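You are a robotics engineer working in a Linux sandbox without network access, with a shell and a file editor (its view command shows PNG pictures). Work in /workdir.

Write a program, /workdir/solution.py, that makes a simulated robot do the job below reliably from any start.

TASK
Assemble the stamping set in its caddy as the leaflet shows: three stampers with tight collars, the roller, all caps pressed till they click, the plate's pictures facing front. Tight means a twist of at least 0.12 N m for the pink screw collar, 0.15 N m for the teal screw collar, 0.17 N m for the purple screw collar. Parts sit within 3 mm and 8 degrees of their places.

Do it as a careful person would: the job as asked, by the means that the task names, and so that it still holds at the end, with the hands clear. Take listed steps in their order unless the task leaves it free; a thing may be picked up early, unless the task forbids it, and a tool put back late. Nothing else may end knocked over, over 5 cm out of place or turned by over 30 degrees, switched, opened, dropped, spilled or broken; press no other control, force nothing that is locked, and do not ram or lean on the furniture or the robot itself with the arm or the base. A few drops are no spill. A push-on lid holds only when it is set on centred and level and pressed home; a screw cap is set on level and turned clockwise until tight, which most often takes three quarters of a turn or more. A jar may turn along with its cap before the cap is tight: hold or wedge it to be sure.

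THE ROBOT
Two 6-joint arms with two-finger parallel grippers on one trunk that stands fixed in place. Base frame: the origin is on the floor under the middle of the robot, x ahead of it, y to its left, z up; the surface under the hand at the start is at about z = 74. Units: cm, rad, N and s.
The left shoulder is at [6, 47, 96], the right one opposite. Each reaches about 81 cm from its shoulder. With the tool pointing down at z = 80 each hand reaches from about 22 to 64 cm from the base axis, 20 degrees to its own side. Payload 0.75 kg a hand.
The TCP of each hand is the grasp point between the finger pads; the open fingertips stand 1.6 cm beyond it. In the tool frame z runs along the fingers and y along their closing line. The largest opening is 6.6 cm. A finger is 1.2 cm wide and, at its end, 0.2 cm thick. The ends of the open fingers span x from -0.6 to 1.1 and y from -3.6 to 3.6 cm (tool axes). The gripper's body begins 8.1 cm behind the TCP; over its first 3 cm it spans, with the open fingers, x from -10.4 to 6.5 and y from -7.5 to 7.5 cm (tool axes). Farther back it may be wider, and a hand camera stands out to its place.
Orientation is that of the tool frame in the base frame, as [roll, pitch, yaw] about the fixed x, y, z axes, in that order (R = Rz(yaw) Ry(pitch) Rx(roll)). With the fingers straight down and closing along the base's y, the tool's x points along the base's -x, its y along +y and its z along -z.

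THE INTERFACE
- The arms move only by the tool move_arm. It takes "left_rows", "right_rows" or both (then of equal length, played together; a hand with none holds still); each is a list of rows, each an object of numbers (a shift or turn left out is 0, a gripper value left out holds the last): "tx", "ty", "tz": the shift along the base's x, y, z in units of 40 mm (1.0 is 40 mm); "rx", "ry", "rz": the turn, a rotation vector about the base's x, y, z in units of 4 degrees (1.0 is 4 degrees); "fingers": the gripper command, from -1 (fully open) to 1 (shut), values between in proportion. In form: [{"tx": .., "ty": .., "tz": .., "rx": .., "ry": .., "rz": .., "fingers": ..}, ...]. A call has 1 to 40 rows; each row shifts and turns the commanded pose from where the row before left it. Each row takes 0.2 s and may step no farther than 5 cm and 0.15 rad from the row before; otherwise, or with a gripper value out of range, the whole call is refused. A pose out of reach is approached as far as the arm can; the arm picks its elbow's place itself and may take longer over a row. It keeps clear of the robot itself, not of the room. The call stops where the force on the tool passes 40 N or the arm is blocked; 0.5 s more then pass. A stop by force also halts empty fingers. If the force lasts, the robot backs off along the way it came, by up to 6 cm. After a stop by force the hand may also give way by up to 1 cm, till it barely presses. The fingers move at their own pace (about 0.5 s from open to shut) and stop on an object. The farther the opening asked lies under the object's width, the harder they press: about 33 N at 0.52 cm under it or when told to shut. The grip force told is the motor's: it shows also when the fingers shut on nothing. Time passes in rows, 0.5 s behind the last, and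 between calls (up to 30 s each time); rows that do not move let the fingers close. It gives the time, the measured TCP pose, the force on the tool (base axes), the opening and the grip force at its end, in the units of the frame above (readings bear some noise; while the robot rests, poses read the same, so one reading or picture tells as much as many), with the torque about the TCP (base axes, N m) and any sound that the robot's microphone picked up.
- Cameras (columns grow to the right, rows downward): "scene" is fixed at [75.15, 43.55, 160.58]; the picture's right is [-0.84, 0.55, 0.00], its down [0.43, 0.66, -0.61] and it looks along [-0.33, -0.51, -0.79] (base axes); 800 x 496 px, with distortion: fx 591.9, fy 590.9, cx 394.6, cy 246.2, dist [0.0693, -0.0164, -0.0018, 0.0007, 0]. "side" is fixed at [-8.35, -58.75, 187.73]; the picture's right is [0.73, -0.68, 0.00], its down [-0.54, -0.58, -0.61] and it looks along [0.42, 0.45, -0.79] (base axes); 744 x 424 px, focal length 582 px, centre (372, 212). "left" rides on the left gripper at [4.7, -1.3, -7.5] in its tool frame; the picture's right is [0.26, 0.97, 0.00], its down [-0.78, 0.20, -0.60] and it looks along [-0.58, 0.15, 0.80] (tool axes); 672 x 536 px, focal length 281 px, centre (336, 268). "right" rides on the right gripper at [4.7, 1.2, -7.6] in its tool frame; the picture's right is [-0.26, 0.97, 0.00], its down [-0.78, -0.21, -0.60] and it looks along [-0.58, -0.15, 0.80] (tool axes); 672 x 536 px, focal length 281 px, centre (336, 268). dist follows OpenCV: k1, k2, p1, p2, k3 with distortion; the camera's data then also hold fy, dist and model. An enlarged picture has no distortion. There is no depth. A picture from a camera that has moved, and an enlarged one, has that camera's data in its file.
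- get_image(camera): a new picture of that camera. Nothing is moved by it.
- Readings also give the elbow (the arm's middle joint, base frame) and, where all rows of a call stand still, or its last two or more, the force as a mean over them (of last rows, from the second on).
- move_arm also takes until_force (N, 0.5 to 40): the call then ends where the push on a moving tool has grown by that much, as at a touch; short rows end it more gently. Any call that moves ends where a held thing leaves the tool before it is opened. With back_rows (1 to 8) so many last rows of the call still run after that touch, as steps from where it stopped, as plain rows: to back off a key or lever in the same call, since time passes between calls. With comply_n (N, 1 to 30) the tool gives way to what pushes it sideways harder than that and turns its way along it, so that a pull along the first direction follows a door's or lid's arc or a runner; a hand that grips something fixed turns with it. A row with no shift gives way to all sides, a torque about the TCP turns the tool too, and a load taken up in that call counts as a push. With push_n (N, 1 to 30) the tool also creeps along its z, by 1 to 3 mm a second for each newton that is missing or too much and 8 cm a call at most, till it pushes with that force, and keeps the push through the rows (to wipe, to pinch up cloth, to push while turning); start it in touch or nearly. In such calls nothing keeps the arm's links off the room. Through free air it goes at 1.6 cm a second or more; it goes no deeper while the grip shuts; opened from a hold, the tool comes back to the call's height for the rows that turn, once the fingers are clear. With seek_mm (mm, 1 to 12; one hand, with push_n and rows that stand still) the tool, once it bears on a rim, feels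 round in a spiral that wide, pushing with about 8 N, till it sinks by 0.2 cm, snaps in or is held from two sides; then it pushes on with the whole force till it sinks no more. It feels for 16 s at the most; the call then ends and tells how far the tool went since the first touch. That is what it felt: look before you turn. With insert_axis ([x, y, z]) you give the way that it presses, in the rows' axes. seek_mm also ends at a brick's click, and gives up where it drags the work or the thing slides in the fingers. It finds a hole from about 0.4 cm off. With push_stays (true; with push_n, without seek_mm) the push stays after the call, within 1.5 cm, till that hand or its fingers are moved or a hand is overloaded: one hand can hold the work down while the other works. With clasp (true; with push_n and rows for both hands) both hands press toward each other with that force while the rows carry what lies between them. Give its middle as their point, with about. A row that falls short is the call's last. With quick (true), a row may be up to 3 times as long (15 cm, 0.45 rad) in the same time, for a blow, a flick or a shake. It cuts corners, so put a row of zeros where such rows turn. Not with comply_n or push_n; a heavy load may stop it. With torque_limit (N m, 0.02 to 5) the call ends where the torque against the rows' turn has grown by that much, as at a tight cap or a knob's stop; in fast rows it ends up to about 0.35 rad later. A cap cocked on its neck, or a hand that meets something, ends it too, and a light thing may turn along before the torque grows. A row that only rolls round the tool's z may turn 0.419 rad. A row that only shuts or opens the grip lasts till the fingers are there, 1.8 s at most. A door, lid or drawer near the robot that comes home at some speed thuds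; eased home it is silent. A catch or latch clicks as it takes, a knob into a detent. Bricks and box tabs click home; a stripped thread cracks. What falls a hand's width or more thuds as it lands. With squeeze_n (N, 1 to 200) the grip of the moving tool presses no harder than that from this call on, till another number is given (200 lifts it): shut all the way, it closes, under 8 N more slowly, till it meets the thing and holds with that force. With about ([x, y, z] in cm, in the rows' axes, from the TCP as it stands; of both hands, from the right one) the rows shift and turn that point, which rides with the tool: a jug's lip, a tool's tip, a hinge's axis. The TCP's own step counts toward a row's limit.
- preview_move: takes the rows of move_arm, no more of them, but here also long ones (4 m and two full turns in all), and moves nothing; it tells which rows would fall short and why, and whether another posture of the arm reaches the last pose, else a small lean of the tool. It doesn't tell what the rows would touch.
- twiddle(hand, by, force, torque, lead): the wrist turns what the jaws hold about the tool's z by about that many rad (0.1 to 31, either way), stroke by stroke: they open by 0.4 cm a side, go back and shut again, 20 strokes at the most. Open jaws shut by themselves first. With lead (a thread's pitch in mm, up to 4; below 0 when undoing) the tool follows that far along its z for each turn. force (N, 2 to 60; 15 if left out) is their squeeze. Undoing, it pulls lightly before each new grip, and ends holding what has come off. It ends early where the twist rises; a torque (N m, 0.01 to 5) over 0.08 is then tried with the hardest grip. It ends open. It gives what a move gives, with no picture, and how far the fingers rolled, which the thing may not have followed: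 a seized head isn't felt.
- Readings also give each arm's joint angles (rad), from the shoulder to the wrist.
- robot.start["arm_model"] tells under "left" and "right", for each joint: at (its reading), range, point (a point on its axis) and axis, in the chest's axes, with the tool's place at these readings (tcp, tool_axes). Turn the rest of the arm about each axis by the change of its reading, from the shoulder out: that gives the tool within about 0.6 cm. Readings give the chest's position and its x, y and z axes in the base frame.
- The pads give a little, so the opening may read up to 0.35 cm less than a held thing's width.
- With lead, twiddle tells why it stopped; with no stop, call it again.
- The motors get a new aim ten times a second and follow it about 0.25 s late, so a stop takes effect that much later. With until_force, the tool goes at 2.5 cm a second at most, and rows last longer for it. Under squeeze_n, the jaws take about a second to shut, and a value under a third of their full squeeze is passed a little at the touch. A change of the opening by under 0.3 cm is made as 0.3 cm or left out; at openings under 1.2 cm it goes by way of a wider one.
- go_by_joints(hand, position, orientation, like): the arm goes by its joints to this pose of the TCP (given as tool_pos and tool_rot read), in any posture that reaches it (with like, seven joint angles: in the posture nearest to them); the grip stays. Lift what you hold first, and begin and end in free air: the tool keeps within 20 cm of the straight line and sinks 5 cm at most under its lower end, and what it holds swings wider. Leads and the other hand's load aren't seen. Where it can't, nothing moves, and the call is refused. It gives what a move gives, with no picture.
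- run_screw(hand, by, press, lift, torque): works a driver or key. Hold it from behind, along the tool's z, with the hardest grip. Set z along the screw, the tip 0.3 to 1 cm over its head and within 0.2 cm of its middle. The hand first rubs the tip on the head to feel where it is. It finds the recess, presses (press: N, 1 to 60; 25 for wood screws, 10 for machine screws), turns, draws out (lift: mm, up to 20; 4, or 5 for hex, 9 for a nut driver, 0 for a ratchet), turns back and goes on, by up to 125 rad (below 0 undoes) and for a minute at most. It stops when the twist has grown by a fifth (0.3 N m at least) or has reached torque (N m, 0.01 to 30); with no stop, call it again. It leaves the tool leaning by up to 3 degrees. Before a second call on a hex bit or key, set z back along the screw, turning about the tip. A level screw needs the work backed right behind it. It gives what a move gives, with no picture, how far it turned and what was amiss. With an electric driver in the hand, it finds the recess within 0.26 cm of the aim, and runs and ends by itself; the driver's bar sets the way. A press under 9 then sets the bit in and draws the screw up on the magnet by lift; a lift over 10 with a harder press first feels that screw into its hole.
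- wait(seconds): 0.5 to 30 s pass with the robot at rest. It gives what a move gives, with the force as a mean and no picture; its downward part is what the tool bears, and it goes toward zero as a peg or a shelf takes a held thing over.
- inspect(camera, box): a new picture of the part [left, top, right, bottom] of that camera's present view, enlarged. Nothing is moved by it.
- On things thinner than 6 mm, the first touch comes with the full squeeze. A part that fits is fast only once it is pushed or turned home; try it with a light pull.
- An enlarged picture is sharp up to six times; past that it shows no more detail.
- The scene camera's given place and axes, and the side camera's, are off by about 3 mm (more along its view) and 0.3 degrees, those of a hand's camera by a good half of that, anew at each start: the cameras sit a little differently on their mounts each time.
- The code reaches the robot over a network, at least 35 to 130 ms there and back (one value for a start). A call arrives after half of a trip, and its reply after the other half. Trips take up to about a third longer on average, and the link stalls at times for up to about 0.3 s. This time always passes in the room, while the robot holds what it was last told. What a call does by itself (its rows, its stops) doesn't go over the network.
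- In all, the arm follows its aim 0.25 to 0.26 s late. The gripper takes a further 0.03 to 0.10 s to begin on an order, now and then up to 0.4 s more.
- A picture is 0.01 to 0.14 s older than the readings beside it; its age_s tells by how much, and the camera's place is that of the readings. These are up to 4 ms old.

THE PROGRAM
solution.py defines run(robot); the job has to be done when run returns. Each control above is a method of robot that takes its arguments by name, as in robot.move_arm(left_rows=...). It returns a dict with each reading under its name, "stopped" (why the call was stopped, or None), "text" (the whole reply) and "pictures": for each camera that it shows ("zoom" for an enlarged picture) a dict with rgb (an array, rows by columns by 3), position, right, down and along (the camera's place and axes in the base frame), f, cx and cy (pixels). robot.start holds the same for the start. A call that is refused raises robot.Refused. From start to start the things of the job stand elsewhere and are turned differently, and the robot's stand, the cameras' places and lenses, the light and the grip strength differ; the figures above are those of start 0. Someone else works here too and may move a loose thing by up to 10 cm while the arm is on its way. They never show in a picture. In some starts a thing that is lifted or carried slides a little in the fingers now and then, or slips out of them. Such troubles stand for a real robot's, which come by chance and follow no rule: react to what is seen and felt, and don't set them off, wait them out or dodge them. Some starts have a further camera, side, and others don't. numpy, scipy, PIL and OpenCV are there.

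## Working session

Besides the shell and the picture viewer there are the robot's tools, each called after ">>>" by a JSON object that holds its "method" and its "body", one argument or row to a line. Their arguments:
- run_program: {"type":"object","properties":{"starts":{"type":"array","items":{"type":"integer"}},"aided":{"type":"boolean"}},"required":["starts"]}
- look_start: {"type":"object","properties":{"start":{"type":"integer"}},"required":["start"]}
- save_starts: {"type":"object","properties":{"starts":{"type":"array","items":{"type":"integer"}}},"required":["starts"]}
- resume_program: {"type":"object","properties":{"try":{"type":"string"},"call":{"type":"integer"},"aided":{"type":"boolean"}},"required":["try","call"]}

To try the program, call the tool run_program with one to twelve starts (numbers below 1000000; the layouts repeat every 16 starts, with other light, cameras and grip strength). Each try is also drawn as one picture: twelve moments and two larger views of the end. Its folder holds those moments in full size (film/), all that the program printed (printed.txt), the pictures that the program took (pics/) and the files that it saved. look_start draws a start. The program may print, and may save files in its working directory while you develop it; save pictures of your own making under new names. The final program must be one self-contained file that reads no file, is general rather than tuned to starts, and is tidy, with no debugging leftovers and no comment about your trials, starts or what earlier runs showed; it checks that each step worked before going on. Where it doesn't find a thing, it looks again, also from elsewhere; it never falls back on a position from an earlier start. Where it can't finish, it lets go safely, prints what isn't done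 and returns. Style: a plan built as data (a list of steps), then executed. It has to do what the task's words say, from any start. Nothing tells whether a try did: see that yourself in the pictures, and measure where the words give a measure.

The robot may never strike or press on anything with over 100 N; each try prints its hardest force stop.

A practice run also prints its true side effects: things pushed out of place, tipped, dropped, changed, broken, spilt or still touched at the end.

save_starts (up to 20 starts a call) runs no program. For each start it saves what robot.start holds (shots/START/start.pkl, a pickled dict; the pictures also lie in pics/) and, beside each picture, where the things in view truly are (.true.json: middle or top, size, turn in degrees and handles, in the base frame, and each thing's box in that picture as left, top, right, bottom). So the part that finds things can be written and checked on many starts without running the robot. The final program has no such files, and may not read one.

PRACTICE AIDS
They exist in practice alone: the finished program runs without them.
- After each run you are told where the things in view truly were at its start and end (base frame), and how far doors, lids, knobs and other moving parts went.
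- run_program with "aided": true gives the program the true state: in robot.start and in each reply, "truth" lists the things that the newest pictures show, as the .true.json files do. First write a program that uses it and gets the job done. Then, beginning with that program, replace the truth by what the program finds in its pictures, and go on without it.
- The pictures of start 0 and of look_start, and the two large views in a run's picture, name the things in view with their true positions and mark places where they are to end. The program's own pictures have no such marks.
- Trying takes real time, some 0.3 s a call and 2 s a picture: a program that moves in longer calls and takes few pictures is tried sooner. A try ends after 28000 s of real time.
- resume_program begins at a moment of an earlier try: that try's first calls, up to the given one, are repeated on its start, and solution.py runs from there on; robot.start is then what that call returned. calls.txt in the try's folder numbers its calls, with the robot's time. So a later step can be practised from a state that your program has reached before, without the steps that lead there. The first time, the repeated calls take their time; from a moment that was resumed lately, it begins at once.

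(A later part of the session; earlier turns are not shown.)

```bash
cd /workdir; cat src/60_rig.py src/50_hand.py
```

```text
# ---------------------------------------------------------------- moving about and looking

# Views for a hand: the pad's place in the caddy's frame, and the tool's tilt, roll and swing in degrees.
# They are given for the left hand and mirrored for the right.
CALIBRATION_VIEWS = (((-12, 10, 20), 10, 0, 0), ((-6, 6, 14), 25, -40, 10), ((-8, 12, 13), 10, 50, 0),
                     ((-2, 2, 13), 35, 0, -20), ((-8, 16, 13), 0, -80, 0), ((-10, 0, 13), 20, 40, 0))
SEARCH_VIEWS = (((-8, 22, 24), 15, -30, 0), ((2, 24, 22), 35, 0, 0), ((-4, 34, 18), 10, 0, 0),
                ((-16, 24, 22), 0, 60, 0), ((-16, 2, 24), 10, 0, 0), ((0, 4, 18), 30, 0, 0))
# A hand parks this far from its shoulder and this high, swung inward by one of these angles.
PARKING_REACH, PARKING_HEIGHT, PARKING_ANGLES = 27.5, 104.0, (71, 20, 0)
TABLE_SPOTS = np.array(list(itertools.product(range(26, 70, 2), range(-44, 36, 2), [TABLE_HEIGHT + 2])))
FIXED_CAMERA_DOUBT = np.diag([0.4] * 3 + [0.006] * 3)


class Rig:
    """The two hands and the cameras in the scene."""

    def __init__(self, robot):
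        self.link = Link(robot)
        self.hands = [Hand(self.link, name) for name in ('left', 'right')]
        self.fixed_cameras = [name for name in ('scene', 'side') if name in robot.start['pictures']]
        self.scene, self.finder, self.fixed_poses, self.gains = None, None, {}, {}
        self.caddy_touched = False

    def prepare(self):
        """Finds the caddy, calibrates both arms on it and finds the parts."""
        caddy = self.search_caddy()
        self.scene = Scene(caddy)
        self.finder = Finder(self.scene)
        views = self.tour(CALIBRATION_VIEWS)
        if not all(hand.model.calibrated for hand in self.hands):
            views += self.tour(SEARCH_VIEWS + CALIBRATION_VIEWS)
        self.scene.leaflet = find_leaflet(views, caddy)
        self.survey(self.overview() + [views])

    def parking_poses(self, hand):
        """The poses in which a hand may park, first those that hide least of the table from the fixed cameras."""
        def hidden(pose):
            shares = []
            for picture in (self.link.robot.start['pictures'][camera] for camera in self.fixed_cameras):
                view = View(picture, camera_of(picture))
                for hull in hand.hulls(hand.joints_for(pose)):
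                    view.hide(hull, 1)
                shares.append(view.sample(1 - view.clear, view.project(TABLE_SPOTS)).mean())
            return round(10 * (shares[0] + sum(shares)))

        foot = np.r_[hand.model.shoulder[:2], PARKING_HEIGHT]
        azimuths = -hand.left * rad(PARKING_ANGLES)
        return sorted(shift(foot + PARKING_REACH * compass(azimuths)) @ tool_frame(azimuths, 0.0), key=hidden)

    def search_caddy(self):
        """Parks the hands so that a fixed camera sees the caddy, and gives its pose."""
        for hand in self.hands:
            hand.anchor()
            hand.set_fingers(FULL_OPENING)
        for poses in zip(*map(self.parking_poses, self.hands)):
            for hand, pose in zip(self.hands, poses):
                hand.follow([hand.joints_for(pose)])
                hand.parking, hand.parked = pose, True
            for camera in self.fixed_cameras:
                caddy = find_caddy(self.fixed_view(camera))
                if caddy is not None:
                    return caddy
        raise Trouble('the caddy is not to be seen')

    def travel(self, hand, goal):
        """Goes by the joints to a pose, rising on the way as little as keeps the hand and its load clear."""
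        for other in self.hands:
            if other is not hand:
                self.park(other)
        self.swing(hand, goal)

    def park(self, hand):
        if not hand.parked:
            self.swing(hand, hand.parking)
            hand.parked = True

    def swing(self, hand, goal):
        points, wanted = gripper_points(hand.opening), 4.5
        if hand.part:
            points, wanted = np.r_[points, apply(hand.hold, hand.part.shape.points[::3])], 2.0
        hand.fix, hand.trim = np.eye(4), 0.3 * hand.trim
        ends = np.array([hand.intent, hand.joints_for(goal)])
        for lift in np.arange(0, 0.5, 0.03):
            high = lifted(ends, lift)
            swept = apply(hand.model.tool(np.linspace(*high, 30)), points)
            if min(self.scene.to_obstacles(swept, [hand.part], wanted).min(), self.scene.over_ground(swept).min()) >= wanted:
                break
        for corner, speed in ((high[0], 2.0), (high[1], 3.0), (ends[1], 2.0)):
            if np.abs(corner - hand.intent).max() > 0.002:
                hand.follow([corner], speed)
        hand.restate()

    def hide_arms(self, view, hands, margin):
        for hand in hands:
            for hull in hand.hulls(hand.q):
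                view.hide(hull, margin)

    def balance(self, camera, view, may_learn=False):
        """Takes a camera's colour cast out of its view; the cast is learned from the caddy."""
        if may_learn and self.gains.get(camera) is None:
            self.gains[camera] = white_balance(view, self.scene.caddy)
        if self.gains.get(camera) is not None:
            view.balance(self.gains[camera])

    def fixed_view(self, camera):
        picture = self.link.picture(camera)
        view = View(picture, self.fixed_poses.get(camera, upright_pose(camera_of(picture))))
        self.hide_arms(view, self.hands, 1)
        return view

    def tiles(self, camera):
        """Enlarged views of the board and the table round it."""
        whole, tiles = self.fixed_view(camera), []
        if camera in self.fixed_poses:
            self.follow_caddy(whole, 0.02 * FIXED_CAMERA_DOUBT, 1.5)
            self.caddy_touched = False
        elif self.register(whole, FIXED_CAMERA_DOUBT, untouched=True, least=0.5):
            self.fixed_poses[camera] = whole.pose
        self.balance(camera, whole, may_learn=True)
        for x, y in itertools.product((-17, 8), (-29, 0, 29)):
            pixels = whole.project(apply(self.scene.board, np.array([x, y, 0]) + BOX_CORNERS * [15, 18, 3.2]))
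            low, high = np.maximum(pixels.min(0), 0), np.minimum(pixels.max(0), whole.clear.shape[::-1])
            if (high - low).min() > 20:
                tiles.append(View(self.link.picture(camera, np.r_[low, high]), whole.pose))
                self.hide_arms(tiles[-1], self.hands, 3)
                self.balance(camera, tiles[-1])
        return tiles

    def free_of_parts(self, view):
        mask = view.clear.copy()
        self.scene.cover(view, self.scene.standing(), 0.25, mask)
        for box in (PLATE_HOLDER, HANDLE_BLOCK):
            self.scene.cover_box(view, self.scene.fixture(box), 0.2, mask)
        return mask

    def register(self, view, doubt, untouched=False, least=LEAST_SUPPORT):
        """Corrects a view's pose, off by the doubt's twists, by the caddy; gives the fit if it holds."""
        mask = self.free_of_parts(view)
        fit = fit_caddy(view, self.scene.caddy, doubt, mask, untouched)
        if self.caddy_touched and fit.count > 45:
            if fit.support < 0.8 and self.follow_caddy(view, doubt, 0.5):
                fit = fit_caddy(view, self.scene.caddy, doubt, mask)
            self.caddy_touched = fit.support < SURE_SUPPORT
        if fit.count < 25 or fit.support < least:
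            return None
        view.pose, view.registered = self.scene.caddy @ inv(fit.pose) @ view.pose, True
        return fit

    def follow_caddy(self, view, doubt, reach):
        """Looks whether the caddy has slid, by about this reach."""
        freedom = np.c_[doubt, sliding_freedom(view, self.scene.caddy, reach)]
        fit = fit_caddy(view, self.scene.caddy, freedom, self.free_of_parts(view))
        slid = fit.count > 45 and fit.support > SURE_SUPPORT and norm(twist_to(fit.pose, self.scene.caddy) * [1, 1, 0, 0, 0, 12]) > 0.25
        if slid:
            self.scene.slide_caddy(fit.pose)
        return slid

    def look(self, hand):
        """A view from a hand's camera; where it shows the caddy, it also tells where the hand truly is."""
        picture, q = self.link.picture(hand.name), hand.q
        pose, covariance = hand.model.predict(q)
        view = View(picture, pose)
        for side in (-1, 1):
            view.hide(apply(hand.model.tool(q), finger_corners(hand.opening, side)), 6)
        self.hide_arms(view, [other for other in self.hands if other is not hand], 3)
        if hand.part:
            hand.part.pose = hand.model.tool(q) @ hand.hold
        untouched = not any(part.pose is not None for part in self.scene.parts.values())
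        fit = self.register(view, np.linalg.cholesky(covariance), untouched, SURE_SUPPORT if untouched else LEAST_SUPPORT)
        if fit:
            hand.model.learn(q, view.pose, fit.information)
        self.balance(hand.name, view, may_learn=view.registered)
        hand.fix = view.pose @ inv(hand.model.predict(q)[0])
        if hand.part:
            hand.part.pose = hand.pose @ hand.hold
        return view

    def tour(self, stations):
        views = []
        for hand in self.hands:
            for place, tilt, roll, swing in stations:
                spot = apply(self.scene.board, np.array([place]) * [1, hand.left, 1])[0]
                azimuth = heading(spot - hand.model.shoulder) + rad(swing) * hand.left
                pose = shift(spot) @ tool_frame(azimuth, rad(tilt), rad(roll) * hand.left) @ shift(-PAD)
                if within_limits(hand.model.solve(pose)):
                    self.travel(hand, pose)
                    known, view = len(hand.model.sightings), self.look(hand)
                    if hand.model.calibrated or len(hand.model.sightings) > known:
                        views.append(view)
        return views

    def overview(self):
        """The enlarged views of each fixed camera, with both hands out of the way."""
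        for hand in self.hands:
            self.park(hand)
        return [self.tiles(camera) for camera in self.fixed_cameras]

    def survey(self, groups):
        """Checks that the loose parts are where they were, and searches for those that are not."""
        loose = [part for part in self.scene.parts.values() if not part.placed]
        for part in loose:
            if part.pose is not None:
                part.score = self.finder.confirm(sum(groups, []), part, part.pose).score
        self.finder.search(groups, loose)
        if any(part.pose is None or part.score < LEAST_SCORE + 0.08 for part in loose):
            self.finder.search([self.tour(SEARCH_VIEWS), *groups], loose)
        for part in loose:
            if part.pose is None and part.berths:
                part.pose = part.berths[-1]

    def locate(self, hand, part):
        """Measures a loose part from close by; if it has been moved, looks for it round there."""
        view, was = self.look(hand), part.middle
        sighting = self.finder.identify(view, part, was, 2.0, thorough=True)
        unchanged = self.finder.fit_resting(view, part, part.pose, 1.0)
        trust = 0.05 if part.tumbled else 0.35 if part.pose[2, 2] > 0.9 else 0.15
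        if unchanged.score + trust * max(part.score - 0.4, 0) > sighting.score:
            sighting = unchanged
        if sighting.score < FAIR_SCORE:
            part.pose = None
            elsewhere = [self.finder.identify(view, part, seed, 1.5 + 0.35 * part.shape.height, thorough=True)
                         for seed in self.finder.seeds(view, part.shape.colour) if norm(seed - was) < 14]
            sighting = max([sighting] + [s for s in elsewhere if s.score > FAIR_SCORE], key=lambda s: s.score)
        if sighting.score < LEAST_SCORE:
            raise Trouble(f'the {part.name} is not where it was')
        part.pose, part.score = sighting.pose, max(sighting.score, part.score * (sighting is unchanged))

    def measure_held(self, hand, view, grounded=False):
        """Measures how a part sits in the fingers; it may have slid, or nodded about the line between the pads."""
        part, tool = hand.part, hand.pose
        axis, closing, pad = part.pose[:3, 2], tool[:3, 1], apply(tool, PAD[None])[0]
        crop = self.finder.close_window(view, part, part.pose)
        spin = 0.0 if part.shape.kind != 'barrel' else 0.12 if grounded else 0.03
        askew = (0.04 if grounded else 0.012) + 0.3 * abs(axis @ closing)

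        def nodded(angle):
            return shift(pad) @ turn(closing, angle) @ shift(-pad) @ part.pose

        def fit(starts, shifts, nod, reach):
            turns = np.c_[closing * nod, axis * spin, np.cross(axis, closing) * askew]
            freedom = np.block([[shifts, np.zeros((3, 3))], [np.zeros((3, 3)), turns]])
            return max((self.finder.refine(crop, part, start, freedom, reach, pad) for start in starts), key=lambda s: s.score)

        sliding = tool[:3, :3] * [0.3, 0.1, 0.3]
        if grounded:
            sighting = fit([part.pose], np.diag([0.2, 0.2, 0.06]), 0.05, 0.45)
        else:
            sighting = fit([part.pose], tool[:3, :3] * 0.05, 0.025, 0.25)
        if grounded or sighting.score < hand.hold_score - 0.03:
            free = grounded or hand.bumped
            starts = nodded([0.0, -0.25, 0.25] if free and part.shape.kind != 'plate' else [0.0])
            slid = fit(starts, sliding, 0.12 if free else 0.05, 0.6)
            sighting = slid if slid.score > sighting.score + (0.05 if hand.bumped else 0.09) else sighting
        if not grounded and sighting.score < hand.hold_score - 0.15:
            falling = unit(closing * closing[2] - Z)
            starts = [shift(drop * falling) @ pose for drop in np.arange(0, 2.1, 0.4) for pose in nodded(np.arange(-4, 5) * 0.15)]
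            unlike = self.finder.unlike(crop, part)
            slid = fit(sorted(starts, key=lambda pose: -overlap(crop, part.shape, pose, unlike))[:5], sliding, 0.08, 0.45)
            sighting = slid if slid.score > sighting.score + 0.14 else sighting
        if sighting.score > 0.3:
            part.pose, hand.hold = sighting.pose, inv(tool) @ sighting.pose
        if grounded:
            hand.first_hold, hand.hold_score = hand.hold, 0.0
        hand.hold_score = max(sighting.score, hand.hold_score)
        hand.hold_in_doubt = sighting.score < 0.45 * hand.hold_score
        return sighting


# ---------------------------------------------------------------- a hand

FULL_OPENING, FULL_SQUEEZE = 6.6, 200
PAD = np.array([0.45, 0.0, 0.9])
FINGERTIP, FINGER_END = np.array([0.85, 0.0, 1.5]), np.array([0.45, 0.0, 1.5])
# Sections of a finger in the tool frame: z, x from and to, inner and outer face beyond half the opening.
FINGER = np.array([(1.5, -0.15, 1.05, 0.0, 0.25), (-5.5, -2.2, 3.1, 0.5, 2.7), (-8.1, -2.2, 3.1, 0.5, 2.7)])
# The rail, the two camera blocks and the wrist: opposite corners in the tool frame.
GRIPPER_BOXES = np.array([[(-2.2, -7.5, -11), (3.1, 7.5, -8)], [(4.2, -2.4, -10.2), (6.5, 2.4, -7.9)],
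                          [(-11.4, -2.5, -15), (-6, 2.5, -10.5)], [(-3.7, -3, -23), (2.5, 3, -11)]])
JOINT_STIFFNESS = np.array([150.0, 330.0, 220.0, 40.0, 85.0, 12.0])
ROW_KEYS, ROW_UNITS = ('tx', 'ty', 'tz', 'rx', 'ry', 'rz'), np.r_[[4.0] * 3, [rad(4.0)] * 3]


def finger_corners(opening, side):
    return np.array([(x, side * (opening / 2 + y), z) for z, *sizes in FINGER for x in sizes[:2] for y in sizes[2:]])


def finger_points(opening):
    """Points all over both fingers, in the tool frame."""
    points = []
    for z in (1.5, 0.7, -0.3, -1.5, -3.0, -5.5, -8.1):
        _, back, front, inner, outer = (np.interp(-z, -FINGER[:, 0], column) for column in FINGER.T)
        points += [(x, side * (opening / 2 + y), z)
                   for x in np.linspace(back, front, 3) for y in (inner, outer) for side in (-1, 1)]
    return np.array(points)


def box_points(low, high):
    """Points on the faces of a box."""
    grid = np.array(list(itertools.product(*(np.linspace(a, b, int((b - a) / 3.1) + 2) for a, b in zip(low, high)))))
    return grid[(np.isclose(grid, low) | np.isclose(grid, high)).any(1)]


GRIPPER_BODY = np.concatenate([box_points(*box) for box in GRIPPER_BOXES])


def gripper_points(opening):
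    return np.r_[finger_points(opening), GRIPPER_BODY]


def sticking(q):
    """Middle and half width of the band, from a joint's aim, in which friction lets it come to rest."""
    weight = gravity_torque(q)
    middle = np.array([0, 3.5, 8, 0, -1, 1]) + np.array([0, 1.84, 0, 13, 10, 0]) * weight
    half = np.array([3, 4.5, 7.5, 3, 4, 3]) + np.array([0, 1.06, 0, 0, 0, 0]) * np.abs(weight)
    return middle / 1000, half / 1000


class Link:
    """The robot, its latest readings and the sounds heard so far."""

    def __init__(self, robot):
        self.robot, self.reading, self.sounds = robot, robot.start, []

    def call(self, control, **arguments):
        try:
            reply = getattr(self.robot, control)(**arguments)
        except self.robot.Refused as refusal:
            raise Trouble(f'{control} was refused: {refusal}') from refusal
        if 'left_tool_pos' in reply:
            self.reading = reply
        self.sounds += [line for line in reply.get('text', '').splitlines() if line.startswith('heard')]
        return reply

    def picture(self, camera, box=None):
        if box is None:
            return self.call('get_image', camera=camera)['pictures'][camera]
        return self.call('inspect', camera=camera, box=[int(round(v)) for v in box])['pictures']['zoom']


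class Hand:
    """Moves one arm. Poses are true ones: the arm model stands between them and the readings.

    The intent is where the joints are meant to be. The aim, which the robot is told, lies beyond it
    by their sag, by their friction (side says which way each last ran) and by the trim that landing finds.
    """

    def __init__(self, link, name):
        self.link, self.name, self.left = link, name, 1 if name == 'left' else -1
        start = link.reading
        shoulder = np.add(start['arm_model'][name]['point'][1], start['chest position'])
        picture = start['pictures'][name] if name in start['pictures'] else link.picture(name)
        self.model = ArmModel(shoulder, inv(self.read_pose) @ upright_pose(camera_of(picture)))
        self.intent = self.aim = self.q
        self.side, self.trim, self.fix = np.zeros(6), np.zeros(6), np.eye(4)
        self.part, self.hold, self.first_hold = None, None, None
        self.hold_score, self.hold_in_doubt, self.bumped = 0.0, False, False
        self.parking, self.parked = None, False

    def reading(self, key):
        return np.array(self.link.reading[f'{self.name}_{key}'], float)

    @property
    def read_pose(self):
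        return make_pose(self.reading('tool_pos'), Rotation.from_euler('xyz', self.reading('tool_rot')).as_matrix())

    @property
    def q(self):
        return self.model.joints_as_read(self.read_pose)

    @property
    def pose(self):
        return self.pose_at(self.q)

    @property
    def opening(self):
        return float(self.reading('width'))

    @property
    def slide(self):
        """How far the held part has slid between the pads since it was taken up."""
        return norm(apply(inv(self.hold), PAD[None]) - apply(inv(self.first_hold), PAD[None]))

    def pose_at(self, q):
        return self.fix @ self.model.tool(q)

    def solve(self, pose):
        return self.model.solve(inv(self.fix) @ pose)

    def hulls(self, q):
        """Corners of convex bodies that enclose the gripper and the arm at these joint angles."""
        elbow, wrist, _ = chain(q)
        joints = self.model.shoulder + np.array([np.zeros(3), elbow, wrist])
        links = [np.r_[a + 5.5 * BOX_CORNERS, b + 5.5 * BOX_CORNERS] for a, b in zip(joints, joints[1:])]
        boxes = [box.mean(0) + BOX_CORNERS * (box[1] - box[0] + 2) / 2 for box in GRIPPER_BOXES]
        fingers = [finger_corners(self.opening, side) for side in (-1, 1)]
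        return links + [apply(self.pose_at(q), body) for body in boxes + fingers]

    def send(self, aims, opening=None, **options):
        """Sends one row for each aim; after a stop the arm is left where it is."""
        for first in range(0, len(aims), 40):
            batch = chain(np.array([self.aim, *aims[first:first + 40]]))[2]
            rows = [dict(zip(ROW_KEYS, map(float, step))) for step in twist_to(batch[:-1], batch[1:]) / ROW_UNITS]
            if opening is not None:
                rows[0]['fingers'] = float(np.clip(1 - 2 * opening / FULL_OPENING, -1, 1))
            stopped = self.link.call('move_arm', **{self.name + '_rows': rows}, **options)['stopped']
            self.aim = aims[first:first + 40][-1]
            if stopped:
                self.anchor()
                raise Trouble(stopped)

    def restate(self):
        """Tells the robot the aim anew, since rows tell only steps and their errors add up."""
        pose = self.model.as_read(self.aim)
        try:
            self.link.call('go_by_joints', hand=self.name, position=pose[:3, 3].tolist(),
                           orientation=Rotation.from_matrix(pose[:3, :3]).as_euler('xyz').tolist(),
                           like=self.reading('joint angles').tolist())
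        except Trouble:
            return False
        return True

    def anchor(self):
        """Holds the arm where it is."""
        self.intent, self.side = self.q, np.zeros(6)
        self.aim = self.intent - sticking(self.intent)[0]
        if not self.restate():
            self.aim = self.q

    def aims_along(self, path, push):
        """Aims that take the joints along a path while the tool pushes down with this force."""
        corners = np.array([self.intent, *path])
        fine = np.concatenate([np.linspace(a, b, int(np.abs(b - a).max() / 0.01) + 3)[1:]
                               for a, b in zip(corners, corners[1:])])
        sides = []
        for step in np.diff(fine, axis=0, prepend=corners[:1]):
            self.side = np.clip(self.side + step / 0.003, -1, 1)
            sides.append(self.side)
        self.intent = fine[-1]
        middle, half = sticking(fine)
        aims = fine - middle + np.array(sides) * half - self.trim
        return aims - np.array([jacobian(q)[2] for q in fine]) * push / 100 / JOINT_STIFFNESS if push else aims

    def rows_along(self, path, speed, spin=0.13, push=0.0):
        """The aims of rows that follow a path by at most speed cm and spin rad each."""
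        aims = np.r_[self.aim[None], self.aims_along(path, push)]
        steps = twist_to(chain(aims[:-1])[2], chain(aims[1:])[2])
        effort = np.max([norm(steps[:, :3], axis=1) / speed, norm(steps[:, 3:], axis=1) / spin,
                         np.abs(np.diff(aims, axis=0)).max(1) / 0.2], 0)
        run = np.r_[0, np.cumsum(effort + 1e-9)]
        places = np.linspace(0, run[-1], int(np.ceil(run[-1])) + 1)[1:]
        return list(np.array([np.interp(places, run, angles) for angles in aims.T]).T)

    def follow(self, path, speed=3.0, spin=0.13, push=0.0):
        aims = self.rows_along(path, speed, spin, push)
        self.parked = False
        self.send(aims + aims[-1:])

    def joints_for(self, poses):
        """Joint angles for poses; at a joint's limit the pads keep their place and the tool turns instead."""
        wanted = poses
        for _ in range(4):
            q = np.clip(self.solve(wanted), JOINT_LOW - 0.08, JOINT_HIGH + 0.03)
            reached = self.pose_at(q)
            wanted = shift((apply(poses, PAD[None]) - apply(reached, PAD[None]))[..., 0, :]) @ reached
        return q

    def glide(self, goal, speed=1.2, push=0.0):
        """Goes straight to a pose."""
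        start = self.pose_at(self.intent)
        twist = twist_to(start, goal)
        count = int(max(norm(twist[:3]) / 0.7, norm(twist[3:]) / 0.08)) + 1
        self.follow(self.joints_for(nudge(start, np.linspace(0, 1, count + 1)[1:, None] * twist)), speed, 0.1, push)

    def rise(self, height):
        self.glide(shift(height * Z) @ self.pose_at(self.intent))

    def set_fingers(self, opening, squeeze=FULL_SQUEEZE):
        self.send([self.aim] * 2, opening, squeeze_n=squeeze)

    def relax(self):
        """Stops pushing and pulling."""
        self.intent, self.side = self.q, np.zeros(6)
        self.follow([self.intent], 0.8)

    def land(self, goal, point=PAD, tolerance=0.06, tries=4, onward=(0, 0, -1.2, 0, 0, 0)):
        """Comes to a pose in free air till this point of the tool is there.

        The joints stick, so each try backs off and comes in with every joint running as it will for the onward twist.
        """
        target = self.joints_for(goal)
        way = np.linalg.solve(jacobian(target), onward)
        way *= min(1.0, 0.1 / np.abs(way).max())
        run_up = way + np.where(way < -1e-3, -1, 1) * np.maximum(0.012 - np.abs(way), 0)
        for attempt in range(tries):
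            self.follow([target - run_up], 1.5, 0.1)
            self.follow([target - way / 2, target], 0.45, 0.03)
            error = (apply(self.pose, point[None]) - apply(goal, point[None]))[0]
            if norm(error[:2]) < tolerance and abs(error[2]) < 2.5 * tolerance:
                break
            if attempt < tries - 1:
                self.trim = np.clip(self.trim + (self.q - target) * (0.7 if attempt else 1.0), -0.03, 0.03)
```

```bash
cd /workdir; cat src/35_caddy.py src/40_parts.py
```

```text
# ---------------------------------------------------------------- the caddy and its board
# The caddy's frame lies in the middle of its top, x away from the robot.

CADDY_HALF, CADDY_HEIGHT, CHAMFER = np.array([5.31, 13.21]), 2.4, 0.23
BOARD_MIDDLE, BOARD_HALF, BOARD_HEIGHT = np.array([-5.0, 0.0]), np.array([14.9, 31.4]), 0.8
SOCKETS = {'pink': (-1.9, 10.3), 'teal': (-1.9, 3.9), 'purple': (-1.9, -3.3), 'yellow': (-1.9, -10.3)}
SOCKET_SIZES = {'pink': 1.11, 'teal': 1.51, 'purple': 1.91, 'yellow': 0.885}
SLOT_MIDDLE, SLOT_HALF = np.array([3.7, 0.5]), np.array([0.15, 3.05])
TABLE_HEIGHT = 74.0
SURE_SUPPORT, LEAST_SUPPORT = 0.92, 0.65


def side_points(middle, normal, distance, half_length, count):
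    """Points along a straight side, each with that side's normal."""
    places = np.linspace(-half_length, half_length, count)[:, None] * np.cross(Z, normal)
    return np.c_[np.r_[middle, 0] + normal * distance + places, np.tile(normal, (count, 1))]


def rectangle_points(middle, half, corner, spacing):
    sides = []
    for axis, sign in itertools.product((0, 1), (-1, 1)):
        length = half[1 - axis] - corner
        if length > 0:
            sides.append(side_points(middle, sign * np.eye(3)[axis], half[axis], length, int(2 * length / spacing) + 2))
    return np.concatenate(sides)


def caddy_rim():
    """Points on the edges of the caddy's top, and the walls' outward normals."""
    holes = [rectangle_points(SLOT_MIDDLE, SLOT_HALF, 0.3, 0.7)]
    for colour, middle in SOCKETS.items():
        size = SOCKET_SIZES[colour]
        sides, half, count = (14, 0.0, 1) if colour == 'yellow' else (6, 0.42 * size, 4)
        holes += [side_points(middle, normal, size, half, count)
                  for normal in compass(np.arange(sides) * 2 * np.pi / sides)]
    rim = np.r_[rectangle_points((0, 0), CADDY_HALF, 1.4, 0.6), np.concatenate(holes) * [1, 1, 1, -1, -1, -1]]
    return rim[:, :3], rim[:, 3:]


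CADDY_RIM = caddy_rim()
BOARD_RIM = np.split(rectangle_points(BOARD_MIDDLE, BOARD_HALF, 1.4, 1.2), 2, 1)


def picture_normals(view, points, tangents, outward):
    """Unit normals in the picture of the edges through the points, on their outward side."""
    pixels = view.project(points)
    along = unit(view.project(points + 0.01 * tangents) - pixels)
    normals = along[:, ::-1] * [-1, 1]
    return normals * np.sign(((view.project(points + 0.01 * outward) - pixels) * normals).sum(1))[:, None]


def caddy_edges(view, pose, with_board=False):
    """The edges of the caddy, and of the board under it as long as the caddy has not been touched."""
    eye = apply(inv(pose), view.eye[None])[0]
    points, walls = CADDY_RIM
    chamfer_seen = ((walls + Z) * (eye - points)).sum(1, keepdims=True) > 0
    top = points - CHAMFER * np.where(chamfer_seen, Z, walls)
    points, sides = BOARD_RIM if with_board else np.zeros((2, 0, 3))
    side_seen = (sides * (eye - points)).sum(1, keepdims=True) > 0
    board = points - Z * (CADDY_HEIGHT + BOARD_HEIGHT / 2 * side_seen)
    points, outward = apply(pose, np.r_[top, board]), np.r_[walls, sides] @ pose[:3, :3].T
    style = np.r_[np.full(len(top), DARKER), np.full(len(board), WARMER)]
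    return Edges(points, picture_normals(view, points, np.cross(Z, outward), outward), style)


def caddy_pattern():
    """Points on the bright caddy (+1) and on the dark board and in the sockets (-1)."""
    top, board = rectangle_points((0, 0), CADDY_HALF, 1.0, 1.0), -CADDY_HEIGHT * Z
    bright = [top[:, :3] - top[:, 3:] * inset for inset in (0.5, 1.2)]
    dark = [top[:, :3] + top[:, 3:] * offset + board for offset in (2.2, 3.6)]
    ring = compass(np.arange(8) * np.pi / 4)
    for colour, middle in SOCKETS.items():
        bright.append(np.r_[middle, 0] + ring * (SOCKET_SIZES[colour] + 0.8))
        dark.append(np.r_[middle, 0] + ring * SOCKET_SIZES[colour] * 0.55)
    bright, dark = np.concatenate(bright), np.concatenate(dark)
    return np.r_[bright, dark], np.r_[np.ones(len(bright)), -np.ones(len(dark))]


CADDY_PATTERN = caddy_pattern()
CADDY_TINT = np.array([1.05, 1.0, 0.91])


def white_balance(view, caddy):
    """The gains for red, green and blue that give the caddy's top its true tint, or None if too little of it shows."""
    points, signs = CADDY_PATTERN
    pixels = view.project(apply(caddy, points[signs > 0]))
    colours = view.sample(view.rgb, pixels)[view.sample(view.clear, pixels) > 0]
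    if len(colours) < 30:
        return None
    gain = CADDY_TINT / np.maximum(np.median(colours, 0), 1)
    return gain / gain.mean()


def caddy_look(view):
    """High on the cream caddy, low on the grey board and on coloured things."""
    warmth = view.feature('warmth')
    return view.feature('light') + 2 * np.minimum(warmth, 0.15) - 2 * np.maximum(view.feature('saturation') - 0.25, 0)


def find_caddy(view):
    """The caddy's pose from a view of the whole table, or None."""
    height = TABLE_HEIGHT + BOARD_HEIGHT + CADDY_HEIGHT
    look, found = caddy_look(view), []
    for x, y in itertools.product((36, 46, 56), (-22, -10, 2, 14)):
        def place(amounts):
            return shift(np.array([x, y, height]) + amounts * [1, 1, 0]) @ turn(Z, amounts[:, 2])
        amounts, score = best_placing(view, look, *CADDY_PATTERN, place, np.array([4, 4, 0.15]), 500, 4)
        found.append((score, place(amounts[None])[0]))
    score, pose = max(found, key=lambda item: item[0])
    fit = fit_edges([view], partial(caddy_edges, with_board=True), pose, np.diag([1, 1, 0, 0, 0, 0.05]), (6, 4, 3, 2, 2))
    return fit.pose if score > 0.55 and fit.support > 0.35 else None


def fit_caddy(view, caddy, freedom, mask, with_board=False):
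    """Fits the caddy, which may seem off by the freedom's twists about the eye; its own edges give the support."""
    def place(amounts):
        return nudge(shift(view.eye), amounts @ freedom.T) @ shift(-view.eye) @ caddy

    doubt = view.focal[0] * norm(freedom[3:]) + view.scale(caddy[:3, 3]) * norm(freedom[:3])
    reaches, fits = [r for r in (14, 10, 7, 5) if r < 1.5 * doubt] + [4, 3, 2, 2], []
    for seed in range(8 if doubt > 14 else 1):
        start = caddy
        if seed:
            spread = np.full(freedom.shape[1], 1.2)
            start = place(best_placing(view, caddy_look(view), *CADDY_PATTERN, place, spread, seed=seed)[0][None])[0]
        fit = fit_edges([view], partial(caddy_edges, with_board=with_board), start, freedom, reaches, view.eye, [mask])
        offsets, found, in_view = find_edges(view, caddy_edges(view, fit.pose), 2, mask)
        fits.append(replace(fit, support=(found & (np.abs(offsets) < 1.2)).sum() / max(in_view.sum(), 25), count=in_view.sum()))
        if fits[-1].support > SURE_SUPPORT or (seed > 1 and max(fit.count for fit in fits) < 25):
            break
    return max(fits, key=lambda fit: fit.support)


def sliding_freedom(view, caddy, reach):
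    """The twists about the eye by which the caddy may have slid on the board."""
    turning = np.r_[np.cross(Z, view.eye - caddy[:3, 3]), Z] / 15
    return reach * np.c_[np.eye(6)[:, :2], turning]


LEAFLET_HALF, LEAFLET_LEAN = 21.0, rad(30)


def leaflet_pattern():
    """Points on the white leaflet (+1) and on the table in front of it and beside it (-1)."""
    across, up = np.linspace(-1, 1, 30)[:, None] * Y, np.sin(LEAFLET_LEAN) * X + np.cos(LEAFLET_LEAN) * Z
    white = [across * (LEAFLET_HALF - 0.7) + up * height for height in (0.6, 1.5)]
    wood = [across * (LEAFLET_HALF + 3) - X * ahead for ahead in (0.6, 1.5)]
    for side, height in itertools.product((-Y, Y), (1, 2, 3, 4, 5)):
        white.append([side * (LEAFLET_HALF - inset) + up * height for inset in (0.7, 2.0)])
        wood.append([side * (LEAFLET_HALF + offset) + up * height for offset in (0.7, 2.0)])
    white, wood = np.concatenate(white), np.concatenate(wood)
    return np.r_[white, wood], np.r_[np.ones(len(white)), -np.ones(len(wood))]


def find_leaflet(views, caddy):
    """The pose of the middle of the leaflet's lower edge, or None."""
    points, signs = leaflet_pattern()
    beyond = caddy @ shift([BOARD_MIDDLE[0] + BOARD_HALF[0] + 8, 0, -CADDY_HEIGHT - BOARD_HEIGHT])

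    def place(amounts):
        return beyond @ shift(amounts * [1, 1, 0]) @ turn(Z, amounts[:, 2])

    found = []
    for view in views:
        amounts, score = best_placing(view, -10 * view.feature('saturation'), points, signs, place, np.array([3, 8, 0.15]))
        pose = place(amounts[None])[0]
        found.append((score * view.sample(view.clear, view.project(apply(pose, points))).mean() ** 0.5, pose))
    score, pose = max(found, key=lambda item: item[0])
    return pose if score > 0.5 else None


# ---------------------------------------------------------------- the parts
# A part's frame lies in the middle of its underside, z along its axis.

RING_POINTS = 48


def ring(radius, height, count=RING_POINTS, phase=0.0):
    return radius * compass(phase + np.arange(count) * 2 * np.pi / count) + height * Z


def frustum(low, low_radius, high, high_radius=None):
    return np.r_[ring(low_radius, low), ring(low_radius if high_radius is None else high_radius, high)]


@dataclass
class Grip:
    """Where the pads may close on a part, the width there and a dislike of it.

    The pads' middle may lie aside along the part's y, or stay short of its axis; they may come askew.
    """
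    height: float
    width: float
    cost: float = 0.0
    aside: float = 0.0
    short: float = 0.0
    skew: float = 0.0


@dataclass
class Shape:
    """A stack of convex pieces, from the bottom up.

    Rims (height, radius, which way they face) show inside its outline; rests are the tilts,
    in degrees, at which it stays put on a table; symmetry is the least spin that changes nothing.
    """
    kind: str
    colour: str
    height: float
    pieces: list
    rims: list
    grips: list
    rests: tuple
    symmetry: float = 0.0
    bore: float = 0.0

    def __post_init__(self):
        self.points = np.concatenate(self.pieces)
        self.radius = norm(self.points[:, :2], axis=1).max()
        self.middle, self.extent = Z * self.height / 2, np.hypot(self.radius, self.height / 2)
        self.spans = np.array([(p[:, 2].min(), p[:, 2].max(), norm(p[:, :2], axis=1).max()) for p in self.pieces])

    def middle_at(self, pose):
        return pose[..., :3, 3] + pose[..., :3, 2] * self.height / 2

    def alike(self, first, second):
        """Whether two poses are much the same."""
        return norm(self.middle_at(first) - self.middle_at(second)) < 1.5 and first[:3, 2] @ second[:3, 2] > 0.9

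    def carry_along(self, tool, before, after):
        """A tool pose moved with the part from one measurement to the next; spin about its axis does not count."""
        if self.kind == 'plate':
            return after @ inv(before) @ tool
        tilting = turn(unit(np.cross(before[:3, 2], after[:3, 2])), angle_between(before[:3, 2], after[:3, 2]))
        return shift(self.middle_at(after)) @ tilting @ shift(-self.middle_at(before)) @ tool

    def resting(self, spot, tilt, yaw):
        """The pose in which it rests on this spot with its top leaning toward the yaw."""
        leaning = turn(Z, yaw) @ turn(Y, tilt) @ shift(-self.middle)
        return shift(spot - apply(leaning, self.points)[:, 2].min() * Z) @ leaning


def barrel_shape(colour, radius):
    corner, waist = (radius - 0.2) / np.cos(np.pi / 6), radius - 0.31
    pieces = [np.r_[ring(corner, 0.07, 6, np.pi / 6), ring(corner, 1.57, 6, np.pi / 6)], frustum(1.57, waist, 2.8),
              frustum(2.8, waist, 3.92, radius), frustum(3.92, radius, 5.1)]
    return Shape('barrel', colour, 5.2, pieces, [(5.1, radius - 0.195, 1)],
                 [Grip(4.4, 2 * radius), Grip(0.9, 2 * radius - 0.2, 4.0)], (0, 87, 180), np.pi / 3)


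def jelly_shape(radius):
    body = radius - 0.2
    pieces = [frustum(0.08, radius, 0.79), frustum(0.79, body, 2.08), frustum(2.08, body, 2.33, 0.67 * body),
              frustum(2.33, 0.67 * body, 2.5, 0.1 * body)]
    return Shape('jelly', 'pale', 2.5, pieces, [(0.79, radius, 1), (0.79, body, 1), (2.08, body, 1)],
                 [Grip(1.93, 2 * body), Grip(1.6, 2 * body, 0.7, short=0.35)], (0, 99, 180))


def collar_shape(colour, radius):
    pieces = [frustum(0.01, radius, 1.11), frustum(1.11, radius - 0.505, 1.57)]
    return Shape('collar', colour, 1.6, pieces, [(1.57, radius - 0.795, 1), (0.01, radius - 0.28, -1)],
                 [Grip(0.95, 2 * radius), Grip(1.1, 2 * radius, 0.5), Grip(0.55, 2 * radius, 2.0, short=0.25)],
                 (0, 90, 180), bore=radius - 0.795)


def cap_shape(colour, radius, height, bore):
    body = np.r_[frustum(0.02, radius, height - 0.12), ring(radius - 0.13, height)]
    grips = [Grip(h, 2 * radius, 2 * abs(h - 0.65 * height)) for h in (1.05, 1.3)] + [Grip(0.45 * height, 2 * radius, 2.0, short=0.3)]
    return Shape('cap', colour, height, [body], [(0.02, bore, -1)], grips, (0, 90, 180))


def plate_shape():
    corners = [ring(0.4, 0, 16)[:, [2, 0, 1]] + [x, y, z]
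               for x, y, z in itertools.product((-0.1, 0.1), (-2.6, 2.6), (0.4, 5.6))]
    return Shape('plate', 'blue', 6.0, [np.concatenate(corners)], [],
                 [Grip(4.9, 0.2, 0.5, side) for side in (-0.8, 0.8)] + [Grip(5.0, 0.2, 1.0, side) for side in (-2.0, 2.0)],
                 (90, 270), 2 * np.pi)


def all_shapes():
    shapes = {}
    for colour, radius in (('pink', 1.3), ('teal', 1.7), ('purple', 2.1)):
        shapes[colour + ' barrel'] = barrel_shape(colour, radius)
        shapes[colour + ' jelly'] = jelly_shape(radius - 0.295)
        shapes[colour + ' collar'] = collar_shape(colour, radius + 0.32)
        shapes[colour + ' cap'] = cap_shape(colour, radius + 0.155, 1.97, radius - 0.1)
    handle = [np.r_[ring(0.75, 0.0), frustum(0.15, 0.895, 5.6)], frustum(5.6, 1.9, 5.9),
              np.r_[frustum(5.9, 0.795, 10.55), ring(0.6, 10.75)], frustum(10.75, 0.39, 11.56)]
    shapes['handle'] = Shape('handle', 'yellow', 11.6, handle, [],
                             [Grip(7.4, 1.6), Grip(8.6, 1.6, 0.5), Grip(3.4, 1.8, 1.0)], (0, 80, 103))
    shapes['roll'] = Shape('roll', 'pale', 4.8, [frustum(0.02, 1.8, 4.78)], [(4.78, 0.95, 1), (0.02, 0.95, -1)],
                           [Grip(2.6, 3.6), Grip(3.6, 3.6, 0.4)], (0, 90), bore=0.95)
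    shapes['end cap'] = cap_shape('yellow', 1.495, 1.2, 0.5)
    shapes['plate'] = plate_shape()
    return shapes


SHAPES = all_shapes()


def outlines(view, shape, pose):
    """Each piece's outline in the picture: its corners in space and in pixels."""
    result = []
    for piece in shape.pieces:
        points = apply(pose, piece)
        pixels = view.project(points)
        order = cv2.convexHull(pixels.astype(np.float32), returnPoints=False)[:, 0]
        result.append((points[order], pixels[order]))
    return result


def depth_inside(corners, pixels):
    """How far the pixels lie inside a convex outline."""
    inward = unit(np.roll(corners, -1, 0) - corners)[:, ::-1] * [-1, 1]
    return (pixels @ inward.T - (corners * inward).sum(1)).min(1)


def part_edges(shape, spacing=3.0):
    """The edge model of a part: its outline and the rims that face the camera."""
    def model(view, pose):
        hulls = outlines(view, shape, pose)
        eye_height = apply(inv(pose), view.eye[None])[0, 2]
        step = max(spacing, view.scale(pose[:3, 3]) * 0.1)
        points, normals, style = [], [], []
        for index, (corners, pixels) in enumerate(hulls):
            sides = np.roll(pixels, -1, 0) - pixels
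            run = np.r_[0, np.cumsum(norm(sides, axis=1))]
            places = np.arange(step / 2, run[-1], step)
            side = np.searchsorted(run, places) - 1
            share = ((places - run[side]) / (run[side + 1] - run[side]))[:, None]
            along = corners[side] * (1 - share) + np.roll(corners, -1, 0)[side] * share
            outward = unit(sides[side])[:, ::-1] * [1, -1]
            beside = view.project(along) + outward
            free = np.ones(len(side), bool)
            for other, (_, outline) in enumerate(hulls):
                if other != index:
                    free &= depth_inside(outline, beside) < -0.3
            points.append(along[free])
            normals.append(outward[free])
            style.append(np.full(free.sum(), OUTLINE))
        for height, radius, facing in shape.rims:
            if (eye_height - height) * facing > 0.3 * norm(view.eye - pose[:3, 3]):
                rim = apply(pose, ring(radius, height, 32))
                outward = rim - apply(pose, height * Z[None])
                points.append(rim)
                normals.append(picture_normals(view, rim, np.cross(pose[:3, 2], outward), outward))
                style.append(np.full(len(rim), CREASE))
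        return Edges(np.concatenate(points), np.concatenate(normals), np.concatenate(style), shape.colour)
    return model
```

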